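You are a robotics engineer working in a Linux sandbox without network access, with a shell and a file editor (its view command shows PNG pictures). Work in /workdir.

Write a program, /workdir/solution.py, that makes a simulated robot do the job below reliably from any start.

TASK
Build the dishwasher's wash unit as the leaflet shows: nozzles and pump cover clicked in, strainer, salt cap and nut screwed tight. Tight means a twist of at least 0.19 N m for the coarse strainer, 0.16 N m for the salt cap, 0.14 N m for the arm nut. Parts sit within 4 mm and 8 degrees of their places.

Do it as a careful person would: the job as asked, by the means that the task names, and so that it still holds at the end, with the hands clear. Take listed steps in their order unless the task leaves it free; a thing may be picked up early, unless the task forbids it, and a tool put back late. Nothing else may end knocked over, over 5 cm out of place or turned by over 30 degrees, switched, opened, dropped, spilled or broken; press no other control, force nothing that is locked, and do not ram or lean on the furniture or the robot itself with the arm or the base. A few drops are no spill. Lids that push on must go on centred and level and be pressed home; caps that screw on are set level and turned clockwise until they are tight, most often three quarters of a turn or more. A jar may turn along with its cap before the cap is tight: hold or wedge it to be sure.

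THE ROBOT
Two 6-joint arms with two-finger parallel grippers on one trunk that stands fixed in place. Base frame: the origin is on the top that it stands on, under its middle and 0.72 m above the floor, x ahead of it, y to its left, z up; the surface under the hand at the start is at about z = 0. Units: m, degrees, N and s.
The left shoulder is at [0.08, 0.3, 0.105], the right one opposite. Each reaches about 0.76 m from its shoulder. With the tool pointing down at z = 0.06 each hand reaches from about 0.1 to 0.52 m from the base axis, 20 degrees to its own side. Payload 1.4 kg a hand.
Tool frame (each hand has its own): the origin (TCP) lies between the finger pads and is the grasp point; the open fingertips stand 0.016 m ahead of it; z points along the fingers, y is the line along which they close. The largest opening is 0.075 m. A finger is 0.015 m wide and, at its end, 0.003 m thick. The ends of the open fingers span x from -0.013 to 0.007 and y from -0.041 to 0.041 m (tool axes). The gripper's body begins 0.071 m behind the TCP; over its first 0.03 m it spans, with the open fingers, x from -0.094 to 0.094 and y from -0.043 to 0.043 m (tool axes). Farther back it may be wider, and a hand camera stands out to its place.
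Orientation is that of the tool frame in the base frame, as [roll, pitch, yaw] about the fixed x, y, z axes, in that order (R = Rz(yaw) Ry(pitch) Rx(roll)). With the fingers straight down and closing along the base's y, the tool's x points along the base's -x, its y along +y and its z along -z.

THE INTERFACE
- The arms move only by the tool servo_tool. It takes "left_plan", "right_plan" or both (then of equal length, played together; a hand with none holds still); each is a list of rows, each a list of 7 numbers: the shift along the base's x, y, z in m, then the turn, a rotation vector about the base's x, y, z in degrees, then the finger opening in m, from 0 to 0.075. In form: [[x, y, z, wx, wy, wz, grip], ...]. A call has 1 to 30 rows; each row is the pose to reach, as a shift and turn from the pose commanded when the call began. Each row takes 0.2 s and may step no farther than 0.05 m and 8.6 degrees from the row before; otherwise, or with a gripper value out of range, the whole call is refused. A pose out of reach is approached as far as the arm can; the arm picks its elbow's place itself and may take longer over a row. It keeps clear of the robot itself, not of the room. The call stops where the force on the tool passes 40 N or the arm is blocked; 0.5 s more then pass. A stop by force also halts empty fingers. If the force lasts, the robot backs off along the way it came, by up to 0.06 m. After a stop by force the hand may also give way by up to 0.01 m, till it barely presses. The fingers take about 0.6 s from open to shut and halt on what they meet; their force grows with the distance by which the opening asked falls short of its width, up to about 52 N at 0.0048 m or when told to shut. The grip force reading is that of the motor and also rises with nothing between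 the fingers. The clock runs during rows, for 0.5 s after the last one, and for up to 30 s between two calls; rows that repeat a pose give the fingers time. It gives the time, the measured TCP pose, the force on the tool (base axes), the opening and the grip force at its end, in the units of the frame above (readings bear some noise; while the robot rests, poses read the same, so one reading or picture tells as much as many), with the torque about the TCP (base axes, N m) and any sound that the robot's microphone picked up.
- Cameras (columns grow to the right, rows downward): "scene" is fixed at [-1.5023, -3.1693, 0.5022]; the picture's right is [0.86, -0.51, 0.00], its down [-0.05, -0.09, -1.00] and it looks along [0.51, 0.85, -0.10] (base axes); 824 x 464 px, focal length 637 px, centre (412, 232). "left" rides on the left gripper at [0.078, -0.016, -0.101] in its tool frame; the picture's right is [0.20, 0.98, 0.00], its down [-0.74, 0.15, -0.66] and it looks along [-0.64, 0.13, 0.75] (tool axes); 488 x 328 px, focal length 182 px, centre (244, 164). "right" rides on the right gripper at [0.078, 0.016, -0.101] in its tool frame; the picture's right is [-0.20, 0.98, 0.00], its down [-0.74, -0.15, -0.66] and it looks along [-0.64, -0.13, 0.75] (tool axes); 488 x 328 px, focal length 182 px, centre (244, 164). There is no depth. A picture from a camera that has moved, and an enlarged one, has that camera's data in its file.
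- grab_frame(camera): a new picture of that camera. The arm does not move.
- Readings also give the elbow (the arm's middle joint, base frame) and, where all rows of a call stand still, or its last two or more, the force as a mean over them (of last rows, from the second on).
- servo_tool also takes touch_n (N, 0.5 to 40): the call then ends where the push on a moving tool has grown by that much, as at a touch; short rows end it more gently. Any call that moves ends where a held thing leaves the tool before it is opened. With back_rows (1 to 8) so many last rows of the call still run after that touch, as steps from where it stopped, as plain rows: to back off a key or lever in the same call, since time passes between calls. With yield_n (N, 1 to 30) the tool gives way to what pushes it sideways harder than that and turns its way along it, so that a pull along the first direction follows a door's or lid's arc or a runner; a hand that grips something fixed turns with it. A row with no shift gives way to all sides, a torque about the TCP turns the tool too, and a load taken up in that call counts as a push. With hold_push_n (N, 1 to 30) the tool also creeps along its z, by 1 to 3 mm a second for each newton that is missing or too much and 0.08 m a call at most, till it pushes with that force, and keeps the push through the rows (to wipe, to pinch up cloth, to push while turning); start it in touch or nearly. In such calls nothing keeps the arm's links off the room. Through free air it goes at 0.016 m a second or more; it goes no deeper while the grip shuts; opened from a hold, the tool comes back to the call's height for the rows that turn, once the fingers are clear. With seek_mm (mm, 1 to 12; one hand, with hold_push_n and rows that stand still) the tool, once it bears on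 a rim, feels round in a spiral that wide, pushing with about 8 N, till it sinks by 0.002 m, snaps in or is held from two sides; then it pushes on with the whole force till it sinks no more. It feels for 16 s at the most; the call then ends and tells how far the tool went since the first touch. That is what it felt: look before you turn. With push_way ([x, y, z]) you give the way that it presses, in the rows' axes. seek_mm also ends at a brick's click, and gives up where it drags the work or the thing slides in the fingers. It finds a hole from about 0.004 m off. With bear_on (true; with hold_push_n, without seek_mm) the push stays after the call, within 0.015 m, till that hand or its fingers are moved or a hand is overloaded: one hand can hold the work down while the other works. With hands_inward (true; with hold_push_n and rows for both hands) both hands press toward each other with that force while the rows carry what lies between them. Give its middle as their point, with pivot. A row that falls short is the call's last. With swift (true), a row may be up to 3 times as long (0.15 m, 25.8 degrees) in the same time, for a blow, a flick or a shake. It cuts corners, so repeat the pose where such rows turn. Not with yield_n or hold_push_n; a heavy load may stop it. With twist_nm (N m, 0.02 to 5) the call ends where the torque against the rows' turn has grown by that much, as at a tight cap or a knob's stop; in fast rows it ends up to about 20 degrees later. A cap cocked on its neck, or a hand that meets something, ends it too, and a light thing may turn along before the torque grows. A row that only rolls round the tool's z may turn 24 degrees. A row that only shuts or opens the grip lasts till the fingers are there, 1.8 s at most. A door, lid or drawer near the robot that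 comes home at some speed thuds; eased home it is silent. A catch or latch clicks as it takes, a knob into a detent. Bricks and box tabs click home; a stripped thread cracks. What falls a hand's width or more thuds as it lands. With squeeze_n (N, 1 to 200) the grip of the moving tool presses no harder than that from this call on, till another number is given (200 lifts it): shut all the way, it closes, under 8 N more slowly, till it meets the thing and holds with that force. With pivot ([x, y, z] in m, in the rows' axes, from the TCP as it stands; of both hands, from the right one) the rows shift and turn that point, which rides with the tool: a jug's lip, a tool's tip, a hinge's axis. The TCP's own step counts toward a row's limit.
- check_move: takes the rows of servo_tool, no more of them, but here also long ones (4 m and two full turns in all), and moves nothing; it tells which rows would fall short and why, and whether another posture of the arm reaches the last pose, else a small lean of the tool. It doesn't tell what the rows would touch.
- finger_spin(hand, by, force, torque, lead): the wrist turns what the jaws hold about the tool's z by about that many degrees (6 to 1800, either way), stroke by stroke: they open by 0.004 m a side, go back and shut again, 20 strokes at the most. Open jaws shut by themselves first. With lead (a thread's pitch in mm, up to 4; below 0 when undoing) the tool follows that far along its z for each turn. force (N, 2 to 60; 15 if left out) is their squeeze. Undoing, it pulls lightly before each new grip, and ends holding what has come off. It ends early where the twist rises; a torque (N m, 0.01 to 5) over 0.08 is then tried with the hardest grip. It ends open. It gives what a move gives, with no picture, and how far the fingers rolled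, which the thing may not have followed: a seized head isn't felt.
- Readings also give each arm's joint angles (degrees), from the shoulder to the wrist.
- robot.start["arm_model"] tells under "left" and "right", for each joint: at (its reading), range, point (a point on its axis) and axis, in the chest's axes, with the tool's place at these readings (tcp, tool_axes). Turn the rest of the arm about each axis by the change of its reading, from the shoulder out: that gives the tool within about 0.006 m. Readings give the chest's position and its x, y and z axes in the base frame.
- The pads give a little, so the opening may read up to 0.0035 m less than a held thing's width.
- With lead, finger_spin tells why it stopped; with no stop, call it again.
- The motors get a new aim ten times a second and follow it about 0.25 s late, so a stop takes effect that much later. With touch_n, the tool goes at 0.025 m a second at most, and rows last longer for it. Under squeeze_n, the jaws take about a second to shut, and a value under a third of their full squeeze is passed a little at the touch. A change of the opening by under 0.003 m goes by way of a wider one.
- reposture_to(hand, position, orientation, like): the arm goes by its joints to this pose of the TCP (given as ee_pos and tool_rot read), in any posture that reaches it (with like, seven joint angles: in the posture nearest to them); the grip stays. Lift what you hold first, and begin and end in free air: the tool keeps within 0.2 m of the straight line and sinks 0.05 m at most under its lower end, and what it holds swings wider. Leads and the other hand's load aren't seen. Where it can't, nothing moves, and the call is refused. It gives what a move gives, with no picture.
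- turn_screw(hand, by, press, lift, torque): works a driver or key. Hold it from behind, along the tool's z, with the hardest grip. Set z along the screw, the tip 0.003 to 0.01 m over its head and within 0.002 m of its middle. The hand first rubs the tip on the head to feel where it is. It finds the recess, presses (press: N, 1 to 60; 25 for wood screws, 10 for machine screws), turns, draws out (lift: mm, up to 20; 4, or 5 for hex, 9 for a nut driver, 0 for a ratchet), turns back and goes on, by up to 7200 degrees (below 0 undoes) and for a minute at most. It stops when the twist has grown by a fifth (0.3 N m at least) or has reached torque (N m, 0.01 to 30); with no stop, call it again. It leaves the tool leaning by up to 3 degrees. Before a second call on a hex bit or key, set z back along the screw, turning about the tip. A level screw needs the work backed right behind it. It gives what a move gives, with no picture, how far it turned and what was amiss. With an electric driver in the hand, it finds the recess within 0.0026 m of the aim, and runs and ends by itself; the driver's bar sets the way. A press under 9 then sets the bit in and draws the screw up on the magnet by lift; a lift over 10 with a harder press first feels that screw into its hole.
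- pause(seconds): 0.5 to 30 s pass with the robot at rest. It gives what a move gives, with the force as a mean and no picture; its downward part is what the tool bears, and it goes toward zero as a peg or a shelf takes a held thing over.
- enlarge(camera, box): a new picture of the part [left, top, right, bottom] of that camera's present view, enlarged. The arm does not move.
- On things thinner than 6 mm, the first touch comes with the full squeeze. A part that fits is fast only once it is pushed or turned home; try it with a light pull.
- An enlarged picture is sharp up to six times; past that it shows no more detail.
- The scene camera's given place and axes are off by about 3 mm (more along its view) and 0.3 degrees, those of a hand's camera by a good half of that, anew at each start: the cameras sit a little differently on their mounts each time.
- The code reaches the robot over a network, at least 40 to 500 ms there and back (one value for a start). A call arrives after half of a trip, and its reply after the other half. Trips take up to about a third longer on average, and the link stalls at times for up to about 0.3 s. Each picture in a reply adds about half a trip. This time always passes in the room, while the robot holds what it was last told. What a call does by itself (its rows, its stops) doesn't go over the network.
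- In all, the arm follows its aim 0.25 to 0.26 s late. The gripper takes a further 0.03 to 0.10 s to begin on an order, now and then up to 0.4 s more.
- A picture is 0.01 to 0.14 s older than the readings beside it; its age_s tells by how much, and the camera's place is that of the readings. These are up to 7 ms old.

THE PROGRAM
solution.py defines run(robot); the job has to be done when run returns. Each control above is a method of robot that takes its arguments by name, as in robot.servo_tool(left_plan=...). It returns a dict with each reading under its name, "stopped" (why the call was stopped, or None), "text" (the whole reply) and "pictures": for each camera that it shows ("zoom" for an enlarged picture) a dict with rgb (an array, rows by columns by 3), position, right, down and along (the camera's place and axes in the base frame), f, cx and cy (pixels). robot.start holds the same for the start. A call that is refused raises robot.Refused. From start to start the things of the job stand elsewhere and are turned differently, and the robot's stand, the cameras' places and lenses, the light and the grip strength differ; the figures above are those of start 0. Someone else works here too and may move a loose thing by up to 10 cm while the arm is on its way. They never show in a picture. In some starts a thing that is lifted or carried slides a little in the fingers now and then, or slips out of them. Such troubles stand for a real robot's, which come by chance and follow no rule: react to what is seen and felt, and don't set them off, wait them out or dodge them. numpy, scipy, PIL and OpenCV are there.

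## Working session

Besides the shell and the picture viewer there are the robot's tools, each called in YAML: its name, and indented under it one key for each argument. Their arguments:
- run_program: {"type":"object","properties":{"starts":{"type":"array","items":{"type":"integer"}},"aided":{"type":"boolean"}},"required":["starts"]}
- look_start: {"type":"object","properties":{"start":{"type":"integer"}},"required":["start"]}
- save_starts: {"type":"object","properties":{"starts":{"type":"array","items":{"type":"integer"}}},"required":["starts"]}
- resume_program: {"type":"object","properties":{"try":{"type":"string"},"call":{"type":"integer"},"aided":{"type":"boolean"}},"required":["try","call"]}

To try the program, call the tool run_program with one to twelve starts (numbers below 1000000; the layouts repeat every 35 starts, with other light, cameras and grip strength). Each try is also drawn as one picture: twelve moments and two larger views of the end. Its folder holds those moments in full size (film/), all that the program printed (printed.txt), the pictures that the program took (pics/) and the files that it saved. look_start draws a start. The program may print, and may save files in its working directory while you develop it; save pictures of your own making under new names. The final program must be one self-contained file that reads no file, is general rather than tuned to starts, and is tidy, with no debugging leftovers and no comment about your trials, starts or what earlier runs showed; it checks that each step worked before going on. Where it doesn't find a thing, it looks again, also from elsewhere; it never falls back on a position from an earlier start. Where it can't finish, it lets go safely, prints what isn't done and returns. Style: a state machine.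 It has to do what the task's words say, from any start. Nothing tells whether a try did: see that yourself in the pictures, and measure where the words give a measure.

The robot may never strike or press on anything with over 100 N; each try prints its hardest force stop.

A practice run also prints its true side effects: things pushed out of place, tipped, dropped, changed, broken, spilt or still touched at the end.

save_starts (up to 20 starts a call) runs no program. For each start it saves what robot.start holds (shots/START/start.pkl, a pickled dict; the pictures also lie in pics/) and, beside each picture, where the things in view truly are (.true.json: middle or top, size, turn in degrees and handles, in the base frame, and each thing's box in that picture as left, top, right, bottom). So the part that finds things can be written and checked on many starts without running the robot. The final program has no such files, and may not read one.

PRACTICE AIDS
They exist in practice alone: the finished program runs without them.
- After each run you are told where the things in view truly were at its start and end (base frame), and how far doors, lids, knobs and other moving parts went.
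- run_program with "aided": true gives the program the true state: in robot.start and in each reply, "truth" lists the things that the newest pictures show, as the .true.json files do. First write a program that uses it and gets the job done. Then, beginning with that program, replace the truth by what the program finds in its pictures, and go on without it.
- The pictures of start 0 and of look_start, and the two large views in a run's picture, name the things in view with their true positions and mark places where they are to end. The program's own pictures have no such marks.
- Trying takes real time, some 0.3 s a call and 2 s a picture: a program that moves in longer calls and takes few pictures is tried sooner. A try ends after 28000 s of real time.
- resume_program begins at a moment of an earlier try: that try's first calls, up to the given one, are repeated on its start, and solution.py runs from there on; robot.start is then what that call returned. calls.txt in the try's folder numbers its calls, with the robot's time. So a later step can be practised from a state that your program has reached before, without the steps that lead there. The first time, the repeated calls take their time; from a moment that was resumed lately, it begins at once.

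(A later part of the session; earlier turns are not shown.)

```bash
cd /workdir; cat src/g_find.py
```

```text
# ---------------------------------------------------------------- finding things

CELL, FAR = 4., 560.
MAP = np.stack(np.meshgrid(np.arange(-60, 720, CELL), np.arange(-820, 820, CELL), [0.], indexing='ij'), -1)[:, :, 0]
USUAL_WOOD = np.array([.35, -.43, 4.8])
COLOURS = {  # by redness, blueness and brightness against the table's wood
    'blue': lambda r, b, v: (b > .58) & (r > -.9),
    'green': lambda r, b, v: (r < -.42) & (b < .15),
    'red': lambda r, b, v: (r > .33) & (b > -.13),
    'orange': lambda r, b, v: (r > .2) & (b < -.13),
    'yellow': lambda r, b, v: (r + b < -.27) & (b < -.1) & (abs(r + .14) < .26),
    'grey': lambda r, b, v: (b - r > .27) & (b < .58) & (r > -.5),
    'black': lambda r, b, v: COLOURS['grey'](r, b, v) & (v < -.1) | (v < -1.05) & (abs(r) < .3) & (abs(b - .2) < .35),
    'jet': lambda r, b, v: COLOURS['black'](r, b, v) & (v < -.35),
    'white': lambda r, b, v: COLOURS['grey'](r, b, v) & (v > -.15),
    'mesh': lambda r, b, v: COLOURS['grey'](r, b, v) & (v < .3) | (b - r > .13) & (abs(b) < .4) & (abs(v + .7) < .5),
}
LOOKALIKES = [(IMPELLER, WASHER), (SLEEVE, STRAINER, PILLAR, NUT), (COVER, RING), (CHECK_VALVE, DRIVE)]
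AXES = np.array([rot(2, around) @ rot(1, tilt) @ UP for tilt in np.arange(0, 181, 22.5)
                 for around in np.linspace(0, 360, max(1, round(16 * np.sin(tilt * RAD))), endpoint=False)])
NOZZLE_BOARD = [Slab(box(95, 125), 0, 8, levels=[8]), Slab(box(80, 42, 0, -65), 8, 20, levels=[20], skin=1.5),
                *[Slab(box(75, 3, 0, y), 8, 16, levels=[16]) for y in (11, 29)],
                *[bore(x, y, 4.5, 21, 12, 8) for x in (-60, -20, 20, 60) for y in (-40, -90)]]
SUMP_BOARD = [Slab(box(105, 125), 0, 8, levels=[8]), Slab(box(16, 16, 72, -88), 8, 24, levels=[24], step=3.)]


def in_reach(points):
    return (points[..., 0] > -40) & (np.minimum(*(norm((points - base)[..., :2]) for base in BASE.values())) < 660)


def shades(picture):
    return cv2.transform(np.log(picture.smooth + 8), np.array([[1, -1, 0], [0, -1, 1], [1 / 3] * 3]))


def wood_shade(picture, otherwise=USUAL_WOOD):
    """The shade of the table in a whole picture."""
    pixels = np.argwhere(picture.free[::3, ::3]) * 3
    values = shades(picture)[tuple(pixels[in_reach(picture.at_height(pixels[:, ::-1], 0))].T)]
    warm = values[values[:, 0] - values[:, 1] > .45]
    return np.median(warm, 0) if len(warm) > 1000 else otherwise


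def coloured(picture, colour):
    return COLOURS[colour](*cv2.split(shades(picture) - np.float32(picture.wood))) & picture.free


def from_above(picture, image, z):
    """An image of a picture's, laid on the map at a height; zero where the map is not seen."""
    Q = place(inv(picture.pose), MAP + z * UP)
    u = np.where(Q[..., 2:] > 20, picture.project(Q), -9).astype(np.float32)
    return cv2.remap((image * picture.free).astype(np.float32), u, None, cv2.INTER_LINEAR)


def best_place(layers, stencils, region):
    """Slides and turns stencils over layers of the map; the pose in a region where they agree most."""
    options = []
    for yaw in np.arange(0, 180, 3):
        score = region * sum(cv2.filter2D(layer, -1, stencil, borderType=cv2.BORDER_CONSTANT)
                             for layer, stencil in zip(layers, stencils(yaw)))
        options.append((score.max(), pose(MAP.reshape(-1, 3)[score.argmax()], rot(2, yaw))))
    return max(options, key=lambda option: option[0])[1]


def on_stencil(corners, yaw):
    return np.round((np.array(corners) @ rot(2, yaw)[:2, :2].T / CELL + 55)[:, ::-1] * 16).astype(np.int32)


def grey_patch(pictures, corners, z):
    """Where a flat grey thing of this outline best stands out from the wood."""
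    def stencils(yaw):
        inside = cv2.fillPoly(np.zeros((111, 111), np.float32), [on_stencil(corners, yaw)], 1, 8, 4)
        rim = cv2.dilate(inside, np.ones((11, 11))) - inside
        return [inside / inside.sum() - rim / rim.sum()]
    grey = sum(from_above(picture, 2. * coloured(picture, 'grey') - 1, z) for picture in pictures)
    return best_place([np.clip(grey, -1, 1)], stencils, in_reach(MAP))


def either_way(pictures, shapes, T, sigmas):
    """Fits a thing at T and half a turn from it; the better of the two."""
    pictures = sorted(pictures, key=lambda picture: -len(picture.edges(shapes, T)[0]))[:3]
    fits = []
    for half_turn in 0, 180:
        found, _ = fit(pictures, shapes, T @ pose(R=rot(2, half_turn)), spread(sigmas))
        fits.append(fit(pictures, shapes, found, spread(np.multiply(sigmas, .4))))
    return max(fits, key=lambda found: found[1])


def find_plate(picture):
    """The sump plate in one picture, however far off the camera's pose is."""
    return either_way([picture], PLATE, grey_patch([picture], rounded(135, 88, 25), DECK), (7, 7, 12, 3, 3, 3))


def find_wash_arm(pictures):
    T = pose(12 * UP) @ grey_patch(pictures, ARM_OUTLINE, 22)
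    return either_way(pictures, WASH_ARM.shapes, T, (8, 6, 6, .1, 1, 2))


def find_leaflet(pictures, wash_arm):
    """The middle of the foot of the leaflet, which leans back behind the wash arm."""
    leaning, page = pose(R=rot(1, -70)), [Slab(box(140, 210, 140), -1, 0, levels=[0], step=12.)]
    guess = pose(wash_arm[:3, 3] * [1, 1, 0] + [75, 0, 0])
    pictures = sorted(pictures, key=lambda picture: -len(picture.edges(page, guess @ leaning)[0]))[:4]
    fits = [fit(pictures[k:] + pictures[:k], page, guess @ leaning, spread((5, 35, 14, 2.5, 1, 1))) for k in range(4)]
    T, found = max(fits, key=lambda entry: entry[1])
    foot = T[:3, 3] - T[:3, 0] * T[2, 3] / T[2, 0]
    return pose(foot, rot(2, bearing(T[:, 1]) - 90)) if found > .5 else guess


def find_board(pictures, shapes, near):
    """A wooden board on the wooden table, by its edges on the map."""
    corners = shapes[0].corners[::2, :2]

    def stencils(yaw):
        layers = np.zeros((2, 111, 111), np.float32)
        points = on_stencil(corners, yaw)
        for k in range(4):
            for layer, wave in zip(layers, (np.cos, np.sin)):
                cv2.line(layer, points[k], points[k - 1], float(wave(2 * (yaw + 90 * k) * RAD)), 1, 8, 4)
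        return layers

    layers, views = 0, .5
    for picture in pictures:
        seen = cv2.erode(from_above(picture, ~coloured(picture, 'grey'), 6), np.ones((5, 5))) > .99
        brightness = from_above(picture, shades(picture)[..., 2], 6)
        gy, gx = cv2.Sobel(brightness, -1, 1, 0), cv2.Sobel(brightness, -1, 0, 1)
        layers = layers + np.array([gx * gx - gy * gy, 2 * gx * gy]) * seen / (gx * gx + gy * gy + .1)
        views = views + seen
    layers = [cv2.GaussianBlur(np.float32(layer / views), (0, 0), 1) for layer in layers]
    T = best_place(layers, stencils, norm(MAP - near) < 220)
    T, found = either_way(pictures, shapes, T, (4, 4, 1.5, .4, .4, 1.5))
    fixed, ways = spread((.5, .5, .5, .05, .05, .2)), T @ pose(R=rot(2, np.array([0, 180])))
    return max(ways, key=lambda way: fit(pictures, shapes[1:], way, fixed, False, (2, 2))[1]), found


def filled(picture, kind, distance):
    """The pixels of a kind's colour, with small gaps and all holes closed."""
    gap = int(np.clip((4 if kind is SLEEVE else 1.5) * picture.f / distance, 1, 31))
    mask = cv2.morphologyEx(coloured(picture, kind.colour).astype(np.uint8), cv2.MORPH_CLOSE, np.ones((gap, gap)))
    outlines, _ = cv2.findContours(mask, cv2.RETR_LIST, cv2.CHAIN_APPROX_SIMPLE)
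    for outline in outlines:
        if cv2.contourArea(outline) < (2.5 * kind.size * picture.f / distance) ** 2:
            cv2.drawContours(mask, [outline], 0, 1, -1)
    return mask


def sightings(picture, kind):
    """Places where a whole picture shows a patch of a kind's colour and about its size."""
    _, _, stats, middles = cv2.connectedComponentsWithStats(filled(picture, kind, 330))
    points = picture.at_height(middles[1:], kind.height / 2 + (14 if kind in (RING, WASHER) else 4))
    high = picture.at_height(middles[1:], kind.height / 2 + DECK)
    points = np.where(sideways(high, blocks(picture.calibration.plate(), PLATE_BLOCKS[:1])) < 0, high, points)
    Q = place(inv(picture.pose), points)
    areas = stats[1:, 4] * Q[:, 2] ** 3 / picture.f ** 2 / norm(Q)
    share = areas / (kind.radius * (1.3 * kind.height + 2 * kind.radius))
    keep = in_reach(points) & (share > .15) & (share < 3.5) & (stats[1:, 4] > 5) & (norm(Q) < FAR)
    return points[keep], np.exp(-np.log(share[keep]) ** 2)


def candidates(pictures, kind):
    """Places where several pictures agree on a sighting, the best first, each with its share of the votes."""
    seen = [sightings(picture, kind) for picture in pictures]
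    points = np.vstack([spots for spots, _ in seen])
    votes, voters = np.zeros(len(points)), np.full(len(points), 1.)
    for picture, (spots, weights) in zip(pictures, seen):
        eye = picture.pose[:3, 3]
        distance = norm(points - eye)
        weight = picture.shows(place(inv(picture.pose), points)) * (distance < FAR) * 300 / distance
        miss = norm(np.cross((points - eye)[:, None], unit(spots - eye))) / (8 + .12 * kind.size)
        votes += weight * (weights * np.exp(-miss ** 2 / 2)).max(1, initial=0)
        voters += weight
    chosen = []
    for k in np.argsort(-votes / voters):
        if votes[k] / voters[k] > .08 and all(norm(points[k] - point) > kind.size * .8 for point, _ in chosen):
            chosen.append((points[k], votes[k] / voters[k]))
    return chosen


def likeness(picture, kind, T, mask):
    """How well a part at T would explain the pixels of its colour, from 0 to 1."""
    height, width = mask.shape
    whole = picture.silhouette(pieces(kind.shapes, T), (height + 300, width + 300), -150)
    inside = whole[150:-150, 150:-150]
    around = cv2.distanceTransform(1 - inside, cv2.DIST_L2, 3) < .2 * np.sqrt(whole.sum())
    seen, mask = (inside > 0) & picture.free, mask > 0
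    return (seen & mask).sum() / max((seen | around & mask).sum(), .7 * whole.sum(), 1)


def usual(kind, T):
    """How readily a part would rest this way: upright, tipped on an edge, on its side or on its head."""
    tilt, slender = angle(T[:3, 2], UP), kind.height > 2.6 * kind.radius
    if tilt < 33:
        return 1 if tilt < 8 else .75 if slender else .95
    if slender:
        return .93 if 65 < tilt < 115 or tilt > 170 else .75
    return .55 if kind.height < kind.radius else .75


def identify(picture, kind, point, floor, depth=3):
    """The part near a point in an enlarged picture, however it lies."""
    distance = norm(point - picture.pose[:3, 3])
    mask = filled(picture, kind, distance)

    def resting(axis, pixel):
        middle = picture.at_height(pixel, floor + kind.rise(axis))
        return pose(middle, swing(UP, axis)) @ pose(-kind.middle)

    centre, solids, guesses = picture.pixel(point), pieces(kind.shapes, np.eye(4)), []
    spans = picture.pixel(point + kind.size * picture.pose[:3, :2].T) - centre
    scale = 24 / norm(spans).max()
    shift = np.c_[scale * np.eye(2), 40 - scale * centre]
    small = cv2.warpAffine(cv2.blur(np.float32(picture.free * (2. * mask - 1)), (3, 3)), shift, (81, 81))
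    astray = np.float32(.1 * ((np.indices((39, 39)) - 19.) ** 2).sum(0) * (kind.size / 24 / 25) ** 2)
    for axis in AXES[AXES[:, 2] > -.1] if kind.two_ended else AXES:
        T = resting(axis, centre)
        inside = np.float32(picture.silhouette([place(T, s) for s in solids], (43, 43), centre - 21 / scale, scale))
        rim = .5 * (cv2.dilate(inside, np.ones((5, 5))) - inside)
        scores = cv2.matchTemplate(small, (inside - rim) / max(inside.sum() + rim.sum(), 1), cv2.TM_CCORR)
        _, score, _, best = cv2.minMaxLoc(scores - astray)
        score += .5 * usual(kind, T) + .1 * (axis[2] > .99)
        guesses.append((score, axis, centre + (np.array(best) - 19) / scale))
    guesses.sort(key=lambda guess: -guess[0])
    tried, options = [], [Part(kind, pose(point), 0.)]
    for score, axis, pixel in guesses:
        if len(tried) < 5 and score > max(.7, guesses[0][0] - .22) and all(angle(axis, a) > 30 for a in tried):
            tried.append(axis)
            part = appraise(picture, kind, resting(axis, pixel), (2, 2, 2, 8, 8, .1), depth, mask)
            options.append(appraise(picture, kind, part.pose, (2, 2, 2, 4, 4, .1), depth / 2, mask, coarse=False))
    return max(options, key=lambda part: part.trust * len(picture.edges(kind.shapes, part.pose)[0]) ** .15)


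def appraise(picture, kind, guess, sigmas, depth=0, mask=None, coarse=True):
    """Fits a part near a guess, `depth` more freely along the line of sight; trust goes by edges and colour."""
    eye = picture.pose[:3, 3]
    sight = place(inv(guess), eye) - kind.middle
    slide = np.r_[depth * unit(sight), 0, 0, 0]
    T, found = fit([picture], kind.shapes, guess, spread(sigmas, kind.middle) + np.outer(slide, slide), coarse)
    mask = filled(picture, kind, norm(sight)) if mask is None else mask
    if kind.two_ended and T[2, 2] < 0:
        T = T @ about(kind.middle, rot(0, 180))
    return Part(kind, T, found * np.sqrt(likeness(picture, kind, T, mask)) * usual(kind, T), eye)
```

```bash
cd /workdir; cat src/j_job.py
```

```text
# ---------------------------------------------------------------- the job

SQUEEZE, FULL_SQUEEZE = 42, 200
TIGHT, FIRM = .5, .35  # N m: the twist aimed at, and the least that is accepted
PRESSING = 14  # N: more than it takes to click a part in
HIGHER = 2  # a part that has not clicked in is gripped anew this much higher, to keep the fingertips off its seat
# In the tool's frame: where a part is tried, one after the other, and after every three from a new heading
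PROBES = [(0, 0, 0), (1.4, 0, 0), (-1.4, 0, 0), (0, 0, 0), (0, 1.4, 0), (0, -1.4, 0), (-2, 0, 0), (2, 0, 0)]
WIGGLE = rot(2, np.arange(0, 720, 45)) @ [3, 0, 0]
PATIENCE = 24  # plans and recoveries for one part

State = Enum('State', 'FIND_PLATE CALIBRATE SURVEY NEXT LOCATE PLAN TURN_ARM APPROACH GRIP SET_DOWN CARRY LINE_UP '
                      'INSERT PRESS ENGAGE RELEASE SCREW CHECK ALIGN RECOVER GIVE_UP PARK DONE')


class Job:
    """The state machine. Each state is the method of that name, and returns the state that follows."""

    def __init__(self, robot):
        self.bench = Bench(robot)
        self.planner = Planner(self.bench)
        self.hand, self.task, self.trouble = self.bench.hands[0], None, None
        self.pictures, self.patience, self.last_seen = [], PATIENCE, None
        self.seat, self.sweep, self.probes, self.proofs, self.wanted_yaw = None, 0., 0, 0, None

    def run(self):
        state = State.FIND_PLATE
        state = resumed(self, state)  #dbg
        while state is not State.DONE:
            entered(self, state)  #dbg
            try:
                state = getattr(self, state.name.lower())()
            except (Trouble, ValueError) as trouble:
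                self.trouble = trouble
                if isinstance(trouble, ValueError): log(_tb.format_exc()[-700:])  #dbg
                log('TROUBLE', state.name, trouble)  #dbg
                state = {State.GIVE_UP: State.PARK, State.PARK: State.DONE}.get(state, State.RECOVER)
        undone = [kind.name for kind in LEAFLET[len(self.bench.built):]]
        print(f"Not done: {', '.join(undone)} ({self.trouble})." if undone else 'The wash unit is built.')

    @property
    def kind(self):
        return LEAFLET[len(self.bench.built)]

    def lose(self, part):
        self.last_seen, self.proofs = part.middle, 0
        self.bench.loose = [other for other in self.bench.loose if other is not part]

    # -- finding

    def find_plate(self):
        for hand in self.bench.hands:
            self.bench.park(hand)
        self.bench.find_plate()
        return State.CALIBRATE

    def calibrate(self):
        shown = [picture for hand in self.bench.free_hands() for picture in self.bench.calibrate(hand)]
        if not shown:
            raise Astray('the sump plate is not where it was')
        self.pictures = [] if self.bench.built else shown
        return State.SURVEY if self.bench.patch is None else State.NEXT

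    def survey(self):
        self.bench.survey(self.pictures + self.bench.look_round())
        self.pictures = []
        return State.NEXT

    def next(self):
        self.patience -= 1
        if len(self.bench.built) == len(LEAFLET):
            return State.ALIGN if self.patience > PATIENCE - 5 else State.PARK
        if self.patience < 0:
            return State.GIVE_UP
        if self.hand.load:
            return State.CARRY if self.task.rest is None else State.SET_DOWN
        if self.last_seen is not None:
            return State.LOCATE
        if not any(part.kind is self.kind for part in self.bench.loose):
            self.trouble, self.patience = f'no {self.kind.name} is to be found', self.patience - 3
            return State.SURVEY
        return State.PLAN

    def locate(self):
        point, self.last_seen = self.last_seen, None
        self.bench.search_near(self.hand, point, self.kind)
        return State.NEXT

    def plan(self):
        self.task = self.planner.plan(self.kind)
        self.hand = self.task.hand
        log('plan', self.kind.name, self.hand.name, 'cost %.1f' % self.task.cost, 'lean %.0f' % (angle(self.task.grip[:3, 2], -UP) * np.sign(self.task.grip[0, 2])), 'hole', self.task.hole, 'rest', None if self.task.rest is None else self.task.rest[:3, 3], 'at', self.task.part.middle)  #dbg
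        if (WASH_ARM, 0) in self.bench.built and self.task.cost > REGRASP and self.wanted_yaw is None:
            self.wanted_yaw = self.planner.better_yaw(self.task)
            if self.wanted_yaw is not None:
                return State.TURN_ARM
        if self.task.cost >= UNFIT:
            self.lose(self.task.part)
            raise Trouble(f'the {self.kind.name} is out of reach')
        return State.APPROACH

    # -- picking up and putting down

    def hover_at(self, rest, options, onward):
        """Takes the hand over a part's pose as it best may; the grip chosen, and the pose as of the side chosen."""
        hand, part = self.hand, self.task.part
        poses, costs = self.planner.picking(hand, part, rest, options)
        grip, side = self.bench.best_allowed(hand, poses, hovering(poses), costs + onward[:, None], part.kind.gape)
        self.bench.go(hand, hovering(poses[grip, side]), None if hand.load else part.kind.gape)
        return options[grip], poses[grip, side] @ inv(options[grip])

    def approach(self):
        part = self.task.part
        self.task.grip, part.pose = self.hover_at(part.pose, self.task.grips, self.task.onward)
        seen = self.bench.recheck(self.hand, part)
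        log('recheck', seen.trust, seen.middle - part.middle, 'tilt %.0f' % angle(seen.pose[:3, 2], UP), truth(self, part))  #dbg
        if seen.trust < (.55 if part.kind is WASH_ARM else LIKELY):
            self.trouble = f'the {part.kind.name} is not where it was'
            log('TROUBLE', self.trouble, seen.trust)  #dbg
            self.hand.setbacks.append(self.hand.tool)
            self.lose(part)
            return State.NEXT
        old, new = part.pose[:3, 2], seen.pose[:3, 2]
        new = -new if part.kind.two_ended and old @ new < 0 else new
        changed = norm(seen.middle - part.middle) > 9 or angle(old, new) > 12
        R = seen.pose[:3, :3] if part.kind is WASH_ARM else swing(old, new) @ part.pose[:3, :3]
        part.pose = pose(seen.middle, R) @ pose(-part.kind.middle)
        return State.NEXT if changed else State.GRIP

    def close_on(self, T, squeeze, within=1.):
        """Slides the open hand down to T and shuts it on the part."""
        hand = self.hand
        near = between(T, hovering(T), 2)[0]
        if hand.tool[2, 3] > near[2, 3] - 5:
            hand.follow([near], slackly=True)
            hand.settle(near, 2, 4, 1)
            hand.follow([T], step=6)
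        hand.settle(T, within, 1.3 * within, 2)
        hand.settle(T, 3, 3, 1)
        log('close', (hand.tool - T)[:3, 3], 'F', hand.push)  #dbg
        if norm((hand.tool - T)[:3, 3]) > 4.5:
            raise Trouble('the fingers met something on their way down')
        hand.shut(squeeze)

    def well_held(self):
        """Whether a small part lies deep enough in the fingers, and still stands out of them enough to go home."""
        grip = self.task.grip
        found = self.bench.look_at_load(self.hand)
        off = place(inv(self.hand.held), TIP) - place(grip, TIP)
        log('grip off', found, off[2], off @ grip[:3, 2])  #dbg
        return found < .5 or -3.3 < off[2] < 2.2 and off @ grip[:3, 2] > -2.2

    def grip(self):
        hand, part, kind = self.hand, self.task.part, self.kind
        seated = self.bench.hole_under(kind, part.pose) is not None
        for more in 2, 1, 0:
            T = part.pose @ self.task.grip
            self.close_on(pose(UP * HIGHER * (seated and kind.clicks)) @ T, SQUEEZE)
            log('shut', hand.opening, hand.reading('finger_force'))  #dbg
            if not hand.grips(kind):
                raise Trouble(f'the fingers missed the {kind.name}')
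            hand.load, hand.held = part, pose((inv(hand.tool) @ T)[:3, 3] * [1, 0, 1]) @ inv(self.task.grip)
            if not more or seated or kind.width > 20 or self.well_held():
                break
            part.pose = pose(place(hand.carried, kind.middle) - part.middle) @ part.pose
            hand.open(kind.gape)
        self.probes, self.bench.link.clicked = 0, False
        if kind.fastens and self.at_seat() and angle(part.pose[:3, 2], UP) < 10:
            self.seat = pose(part.pose[:3, 3] * [1, 1, 0] + UP * kind.home, part.pose[:3, :3])
            if kind.clicks:
                return State.PRESS
            if self.fast():
                return State.RELEASE
        self.lift()
        if self.bench.look_at_load(hand) < .3:
            self.task.rest = part.pose
        return State.CARRY if self.task.rest is None else State.SET_DOWN

    def at_seat(self):
        """Whether the part in hand stands at one of the seats for it; that one is then its own."""
        hole = self.bench.hole_under(self.kind, self.hand.carried)
        self.task.hole = self.task.hole if hole is None else hole
        return hole is not None

    def lift(self):
        """Raises the hand, and what it holds clear of its seat."""
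        hand, height = self.hand, HOVER
        if hand.load and self.at_seat():
            height = max(self.kind.mouth + OVER_MOUTH - hand.carried[2, 3], 5)
        hand.follow([hand.raised(hand.tool, hand.tool[2, 3] + height)], step=10, slackly=True)

    def set_down(self):
        hand, part = self.hand, self.task.part
        cost = self.planner.picking(hand, part, self.task.rest, inv(hand.held)[None])[1].min()
        if cost > HOPELESS or isinstance(self.trouble, OutOfReach):
            self.task.rest = self.planner.any_rest(hand)
        _, rest = self.hover_at(self.task.rest, inv(hand.held)[None], np.zeros(1))
        self.bench.look_at_load(hand)
        T = rest @ inv(hand.held)
        hand.follow([pose(7 * UP) @ T], step=12)
        hand.settle(pose(5 * UP) @ T, 1, 2)
        for depth in 3, 6:
            hand.follow([pose(-depth * UP) @ T], step=2, hold=1)
            if (hand.tool - T)[2, 3] > 2.5 - depth:
                break
        log('set down', (hand.tool - T)[:3, 3], 'F', hand.push)  #dbg
        hand.relax()
        part.pose = hand.carried
        self.let_go(part.kind)
        return State.NEXT

    def let_go(self, kind):
        self.hand.open(kind.gape)
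        self.hand.follow([hovering(self.hand.tool)], step=10, slackly=True)

    # -- fitting

    def holding_at(self, foot):
        """The tool pose that holds the part in line with its seat, its foot at this height over the plate's."""
        return pose(UP * (foot - self.kind.home)) @ self.seat @ inv(self.hand.held)

    @property
    def foot(self):
        return (self.hand.carried - self.seat)[2, 3] + self.kind.home

    def carry(self):
        hand, kind = self.hand, self.kind
        seat = self.bench.seat(kind, self.task.hole)
        costs = self.planner.seating(hand, hand.load, seat, inv(hand.held)[None])[0]
        if costs.min() > max(self.task.cost + 15, 30):
            self.task.rest = self.planner.any_rest(hand)
            return State.SET_DOWN
        last, first = stroke_range(costs)
        sweeps = np.minimum((HEADINGS - last) % 360, 165) * ((HEADINGS - last) % 360 <= first - last)
        poses, over = spun(seat) @ inv(hand.held), pose(UP * (kind.mouth + OVER_MOUTH - kind.home))
        costs += (165 - sweeps) / 40 if kind.torque else 0
        best, = self.bench.best_allowed(hand, poses, over @ poses, costs, kind.gape)
        self.seat, self.sweep = spun(seat, HEADINGS[best]), sweeps[best]
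        log('carry', 'cost %.1f' % costs.min(), 'heading', HEADINGS[best], self.sweep)  #dbg
        self.bench.go(hand, self.holding_at(kind.mouth + OVER_MOUTH))
        return State.LINE_UP

    def line_up(self):
        hand, kind = self.hand, self.kind
        for _ in range(4):
            hand.settle(self.holding_at(kind.mouth + OVER_MOUTH), 2.5, 5, 1)
            self.seat[:3, 3] = self.bench.sight_seat(hand, hand.load, self.task.hole)[:3, 3]
            found = self.bench.look_at_load(hand)
            if found < .3 or angle(hand.carried[:3, 2], UP) > 10:
                self.task.rest = None if found > .3 else self.planner.any_rest(hand)
                return State.NEXT
            if norm((hand.carried - self.seat)[:2, 3]) < 6 and angle(hand.carried[:3, 2], UP) < 4:
                self.seat[:2, 3] += (hand.tool[:3, :3] @ PROBES[self.probes])[:2]
                log('sight', unit(self.seat[:3, 3] + UP * (kind.mouth - kind.home) - place(hand.tool, MOUNT[hand.name][:3, 3])) * 100)  #dbg
                return State.INSERT
        raise Trouble(f'the {kind.name} cannot be lined up')

    def lower(self, foot, enough):
        """Lowers the part's foot toward a height, with a wiggle if it sticks; whether it sank far enough."""
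        T = self.holding_at(foot)
        for poses in [T], [T, *pose(WIGGLE) @ T, T]:
            self.hand.follow(poses, step=3.5, hold=1)
            log('lower', foot, (self.hand.carried - self.seat)[:2, 3], self.foot, 'F', self.hand.push, 'wiggled' * (len(poses) > 1))  #dbg
            if self.foot < enough:
                return True
        return False

    def insert(self):
        hand, kind = self.hand, self.kind
        hand.follow([self.holding_at(kind.mouth + 3.5)], step=6)
        hand.settle(self.holding_at(kind.mouth + 2.5))
        log('near', (hand.carried - self.seat)[:2, 3], self.foot, 'F', hand.push)  #dbg
        self.bench.link.clicked, end = False, kind.home + kind.pitch * kind.turns + kind.drop
        if norm((hand.carried - self.seat)[:2, 3]) > 3 or self.foot > kind.mouth + 7:
            return self.back_off()
        if not self.lower(max(kind.mouth - 6, end - 4), max(kind.mouth - 2.5, end + 3)):
            return self.back_off()
        if kind.clicks:
            return State.PRESS
        stages = np.linspace(kind.mouth - 6, end - 2, 2 + int(kind.mouth - end) // 30)[1:]
        short = 5 + (0 if kind.torque else kind.drop + 2 * self.probes)  # a loose fit may slide the rest of the way
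        if self.foot > end + 1 and not all(self.lower(foot, foot + short) for foot in stages):
            return self.back_off()
        if kind.torque:
            return State.ENGAGE
        hand.relax()
        return State.RELEASE

    def back_off(self):
        """Lifts a part that did not go in, to try again a little aside."""
        hand, kind = self.hand, self.kind
        hand.follow([hand.tool, self.holding_at(kind.mouth + OVER_MOUTH)], step=8, hold=1, slackly=True)
        self.probes, self.trouble = self.probes + 1, f'the {kind.name} does not go in'
        log('BACK OFF', kind.name, self.probes, self.foot, hand.push)  #dbg
        if kind.clicks and self.foot < kind.mouth + OVER_MOUTH - 8:
            self.proofs += 1 if self.bench.link.clicked else .3
            hand.relax(self.holding_at(kind.home))
            return State.RELEASE
        if self.probes >= len(PROBES):
            self.task.rest = self.planner.any_rest(hand)
            return State.SET_DOWN
        if self.probes % 3:
            return State.LINE_UP
        hand.setbacks.append(hand.tool)
        return State.CARRY

    def fast(self):
        """Whether the part stays down under a light pull."""
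        foot = self.foot
        self.hand.follow([self.holding_at(foot + 10)], step=3.5, hold=1, slackly=True)
        risen = self.foot - foot
        log('pull', risen, 'F', self.hand.push)  #dbg
        self.hand.relax(self.holding_at(foot))
        return risen < 4.5

    def press(self):
        hand, link = self.hand, self.bench.link
        for _ in range(14):
            if link.clicked or hand.push > PRESSING + self.probes / 2 or self.foot < self.kind.home - 22:
                break
            hand.follow([self.holding_at(self.foot - 7)], step=3.5, hold=1)
            log('press', (hand.carried - self.seat)[:2, 3], self.foot, 'F', hand.push)  #dbg
        hand.relax(self.holding_at(self.kind.home))
        log('eased' if link.clicked else 'unclicked', (hand.carried - self.seat)[:2, 3], self.foot, 'F', hand.push, 'tips %.1f' % place(inv(hand.held), TIP)[2], 'probe', self.probes)  #dbg
        if not link.clicked:
            return self.back_off()
        self.proofs += 1
        return State.RELEASE

    def release(self):
        hand, part = self.hand, self.task.part
        rise = self.foot - part.kind.home if part.kind.torque else 0
        part.pose = pose(self.seat[:3, 3] + UP * rise, hand.carried[:3, :3])
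        if part.kind is WASH_ARM:
            self.bench.arm_yaw = bearing(part.pose[:, 0]) - bearing(self.bench.calibration.plate()[:, 0])
        self.let_go(part.kind)
        return State.SCREW if part.kind.torque else State.CHECK

    def check(self):
        """A loose fit has to be seen in place; for a click or a tight thread, the sight need only not gainsay it."""
        part = self.task.part
        seat, seen = self.bench.sight_seated(self.hand, part, self.task.hole)
        off, tilt = (seen.pose - seat)[:3, 3], angle(seen.pose[:3, 2], UP)
        log('check', part.kind.name, seen.trust, off, 'tilt %.1f' % tilt, truth(self, part))  #dbg
        doubt = np.clip(2 / norm(unit(seen.eye - seen.middle)[:2]), 3, 6)  # a steep view tells little of heights
        home = seen.trust > .3 and norm(off[:2]) < 3 and off[2] < doubt and tilt < 6
        amiss = seen.trust > .5 and (norm(off) > doubt + 3 or tilt > 12)
        if self.proofs >= 1 + amiss - .5 * (home and off[2] < 1) if part.kind.fastens else home:
            return self.accept()
        self.trouble = f'the {part.kind.name} is not home'
        log('TROUBLE', 'check failed', part.kind.name, seen.trust, off, tilt)  #dbg
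        if seen.trust > .3:
            part.pose = seen.pose
        else:
            self.lose(part)
        return State.NEXT

    def accept(self):
        self.bench.loose.remove(self.task.part)
        self.bench.built.append((self.kind, self.task.hole))
        self.bench.calibration.jolt_plate((.4, .4, .2))
        self.patience, self.proofs, self.wanted_yaw, self.trouble = PATIENCE, 0, None, None
        for hand in self.bench.hands:
            hand.setbacks = []
        return State.NEXT

    # -- screwing

    @property
    def twist(self):
        return self.hand.reading('ft_torque')[2]

    def tighten(self):
        """Winds on in small steps from where the twist rose; whether the part proved tight."""
        hand, axis = self.hand, self.seat[:3, 3]
        for _ in range(5):
            hand.follow([about(axis, rot(2, -3.5)) @ hand.tool], hold=2)
            log('twist', self.twist)  #dbg
            if self.twist > TIGHT:
                break
        tight = self.twist > FIRM
        hand.relax()
        log('eased', self.twist)  #dbg
        return tight

    def stroke(self, start, grip, sweep, swift=False):
        """Turns the gripped part clockwise from a pose, bearing lightly on it; by how far, and whether it is tight."""
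        hand, turned = self.hand, 0.
        for _ in range(4):
            angles = np.linspace(turned, sweep, 1 + int(np.ceil((sweep - turned) / STEP / (1 + swift))))[1:]
            poses = pose(-UP * (2.5 + angles[:, None] * self.kind.pitch / 360)) @ spun(start, -angles) @ grip
            stopped = hand.follow(poses, hold=1, slackly=True, twist_nm=.25, swift=swift)
            tight = stopped and self.tighten()
            turned = wrap(bearing(start[:, 0]) - bearing((hand.tool @ inv(grip))[:, 0]) - 90) + 90
            log('stroke', turned, tight, swift, (hand.tool - poses[-1])[:3, 3], 'T', self.twist, 'F', hand.push, truth(self, self.task.part))  #dbg
            if tight or not stopped or turned > sweep - STEP:
                break
        return turned, tight

    def engage(self):
        start = pose(UP * (self.foot - self.kind.home)) @ self.seat
        self.stroke(start, inv(self.hand.held), max(self.sweep, STEP))
        return State.RELEASE

    def screw(self):
        part, kind = self.task.part, self.kind
        cost, hand, grip, first, last = self.planner.screwing(part)
        log('screwing', hand.name, cost, first, last, 'lean %.0f' % angle(grip[:3, 2], -UP))  #dbg
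        if first - last < 2 * STEP:
            raise Trouble(f'there is no room to turn the {kind.name}')
        self.hand, headings = hand, np.arange(first, (first + last) / 2, -STEP)
        poses = spun(pose(part.pose[:3, 3]), headings) @ grip
        best, = self.bench.best_allowed(hand, poses, hovering(poses), (first - headings) / 10, kind.gape)
        first = headings[best]
        self.bench.go(hand, hovering(poses[best]), kind.gape)
        seat, seen = self.bench.sight_seated(hand, part, self.task.hole, part.pose[2, 3] - kind.home)
        log('on thread', seen.trust, (seen.pose - seat)[:3, 3])  #dbg
        if seen.trust < .3:
            self.lose(part)
            raise Trouble(f'the {kind.name} is not on its thread')
        self.seat = pose(seat[:3, 3])
        rise, total, stops = np.clip((seen.pose - seat)[2, 3], 0, kind.mouth - kind.home), 0, 0
        while stops < 2:
            if total > 360 * kind.turns + 540:
                part.pose = seen.pose
                raise Trouble(f'the {kind.name} does not come tight')
            part.pose = pose(UP * rise) @ self.seat
            self.close_on(spun(part.pose, first) @ grip, FULL_SQUEEZE, 1.8)
            if not hand.grips(kind):
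                raise Trouble(f'the fingers missed the {kind.name}')
            far = rise > .5 + 1.5 * (first - last) * kind.pitch / 360 and not stops
            turned, tight = self.stroke(spun(part.pose, first), grip, first - last, bool(far))
            total, rise = total + max(turned, 20), max(rise - turned * kind.pitch / 360, 0)
            stops = tight * (1 + stops * (turned < 30))
            if stops < 2:
                hand.open(kind.gape)
                back = np.linspace(first - turned, first, 2 + int(abs(turned) / STEP / 2))[1:]
                hand.follow(spun(pose(UP * rise) @ self.seat, back) @ grip, hold=2, slackly=True, swift=True)
        part.pose, self.proofs = self.seat, self.proofs + 1
        self.bench.calibration.jolt_plate((4, 4, 2.5))
        self.let_go(part.kind)
        return State.CHECK

    # -- the wash arm on its spindle

    def turn_arm(self):
        bench = self.bench
        cost, self.hand, poses = self.planner.turning(self.wanted_yaw)
        log('turning', self.hand.name, cost, bench.arm_yaw, self.wanted_yaw, len(poses))  #dbg
        if cost > HOPELESS:
            return State.NEXT
        hand, yaw = self.hand, bench.arm_yaw
        bench.go(hand, hovering(poses[0]), WASH_ARM.gape)
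        picture = hand.snap()
        picture.cover([solid for part in bench.fitted() if part.pose[2, 3] > WASH_ARM.home for solid in part.pieces()])
        T, found = bench.sight_arm([picture])
        log('arm', found, bench.arm_yaw)  #dbg
        if found < .45:
            raise Astray('the wash arm is not where it was')
        if abs(bench.arm_yaw - yaw) > 2:
            return State.TURN_ARM
        hub = T[:3, 3]
        poses = about(hub, rot(2, bench.arm_yaw - yaw)) @ pose(hub - bench.seat(WASH_ARM)[:3, 3]) @ poses
        self.close_on(poses[0], 20)
        start = hand.tool
        try:
            hand.follow(poses[1:], step=14, hold=2)
        finally:
            bench.arm_yaw += wrap(turn_of(hand.tool[:3, :3] @ start[:3, :3].T)[2])
        self.let_go(WASH_ARM)
        self.patience -= 1
        return State.TURN_ARM if abs(bench.arm_yaw - self.wanted_yaw) > 6 and self.patience > 6 else State.NEXT

    def align(self):
        """Leaves the wash arm along the plate, as the leaflet shows it, as nearly as it can spin there."""
        yaws, now = self.planner.free_yaws(), self.bench.arm_yaw
        yaws = np.arange(yaws[0], yaws[-1] + 1)
        self.wanted_yaw = yaws[(abs(wrap(yaws, 180)) + abs(yaws - now) / 100).argmin()]
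        return State.TURN_ARM if abs(wrap(now, 180)) > abs(wrap(self.wanted_yaw, 180)) + 4 else State.PARK

    # -- mishaps and the end

    def recover(self):
        hand = self.hand
        self.patience -= 1
        if self.patience < 0:
            return State.GIVE_UP
        if hand.dropped:
            part, over_seat = hand.load, self.at_seat()
            part.pose = hand.carried
            self.let_go(part.kind)
            if over_seat:
                return State.CHECK
            self.lose(part)
            return State.NEXT
        if isinstance(self.trouble, OutOfReach):
            return State.NEXT
        hand.setbacks.append(hand.tool)
        if not hand.load and hand.jaws == 0:
            hand.relax()
            hand.open(min(hand.opening + 20, FULL_OPENING))
        self.lift()
        return State.FIND_PLATE if isinstance(self.trouble, Astray) or self.bench.patch is None else State.NEXT

    def give_up(self):
        if self.hand.load:
            self.task.rest = self.planner.any_rest(self.hand)
            self.set_down()
        return State.PARK

    def park(self):
        for hand in self.bench.hands:
            self.bench.park(hand)
        return State.DONE


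def run(robot):
    cv2.setNumThreads(1)
    Job(robot).run()
```

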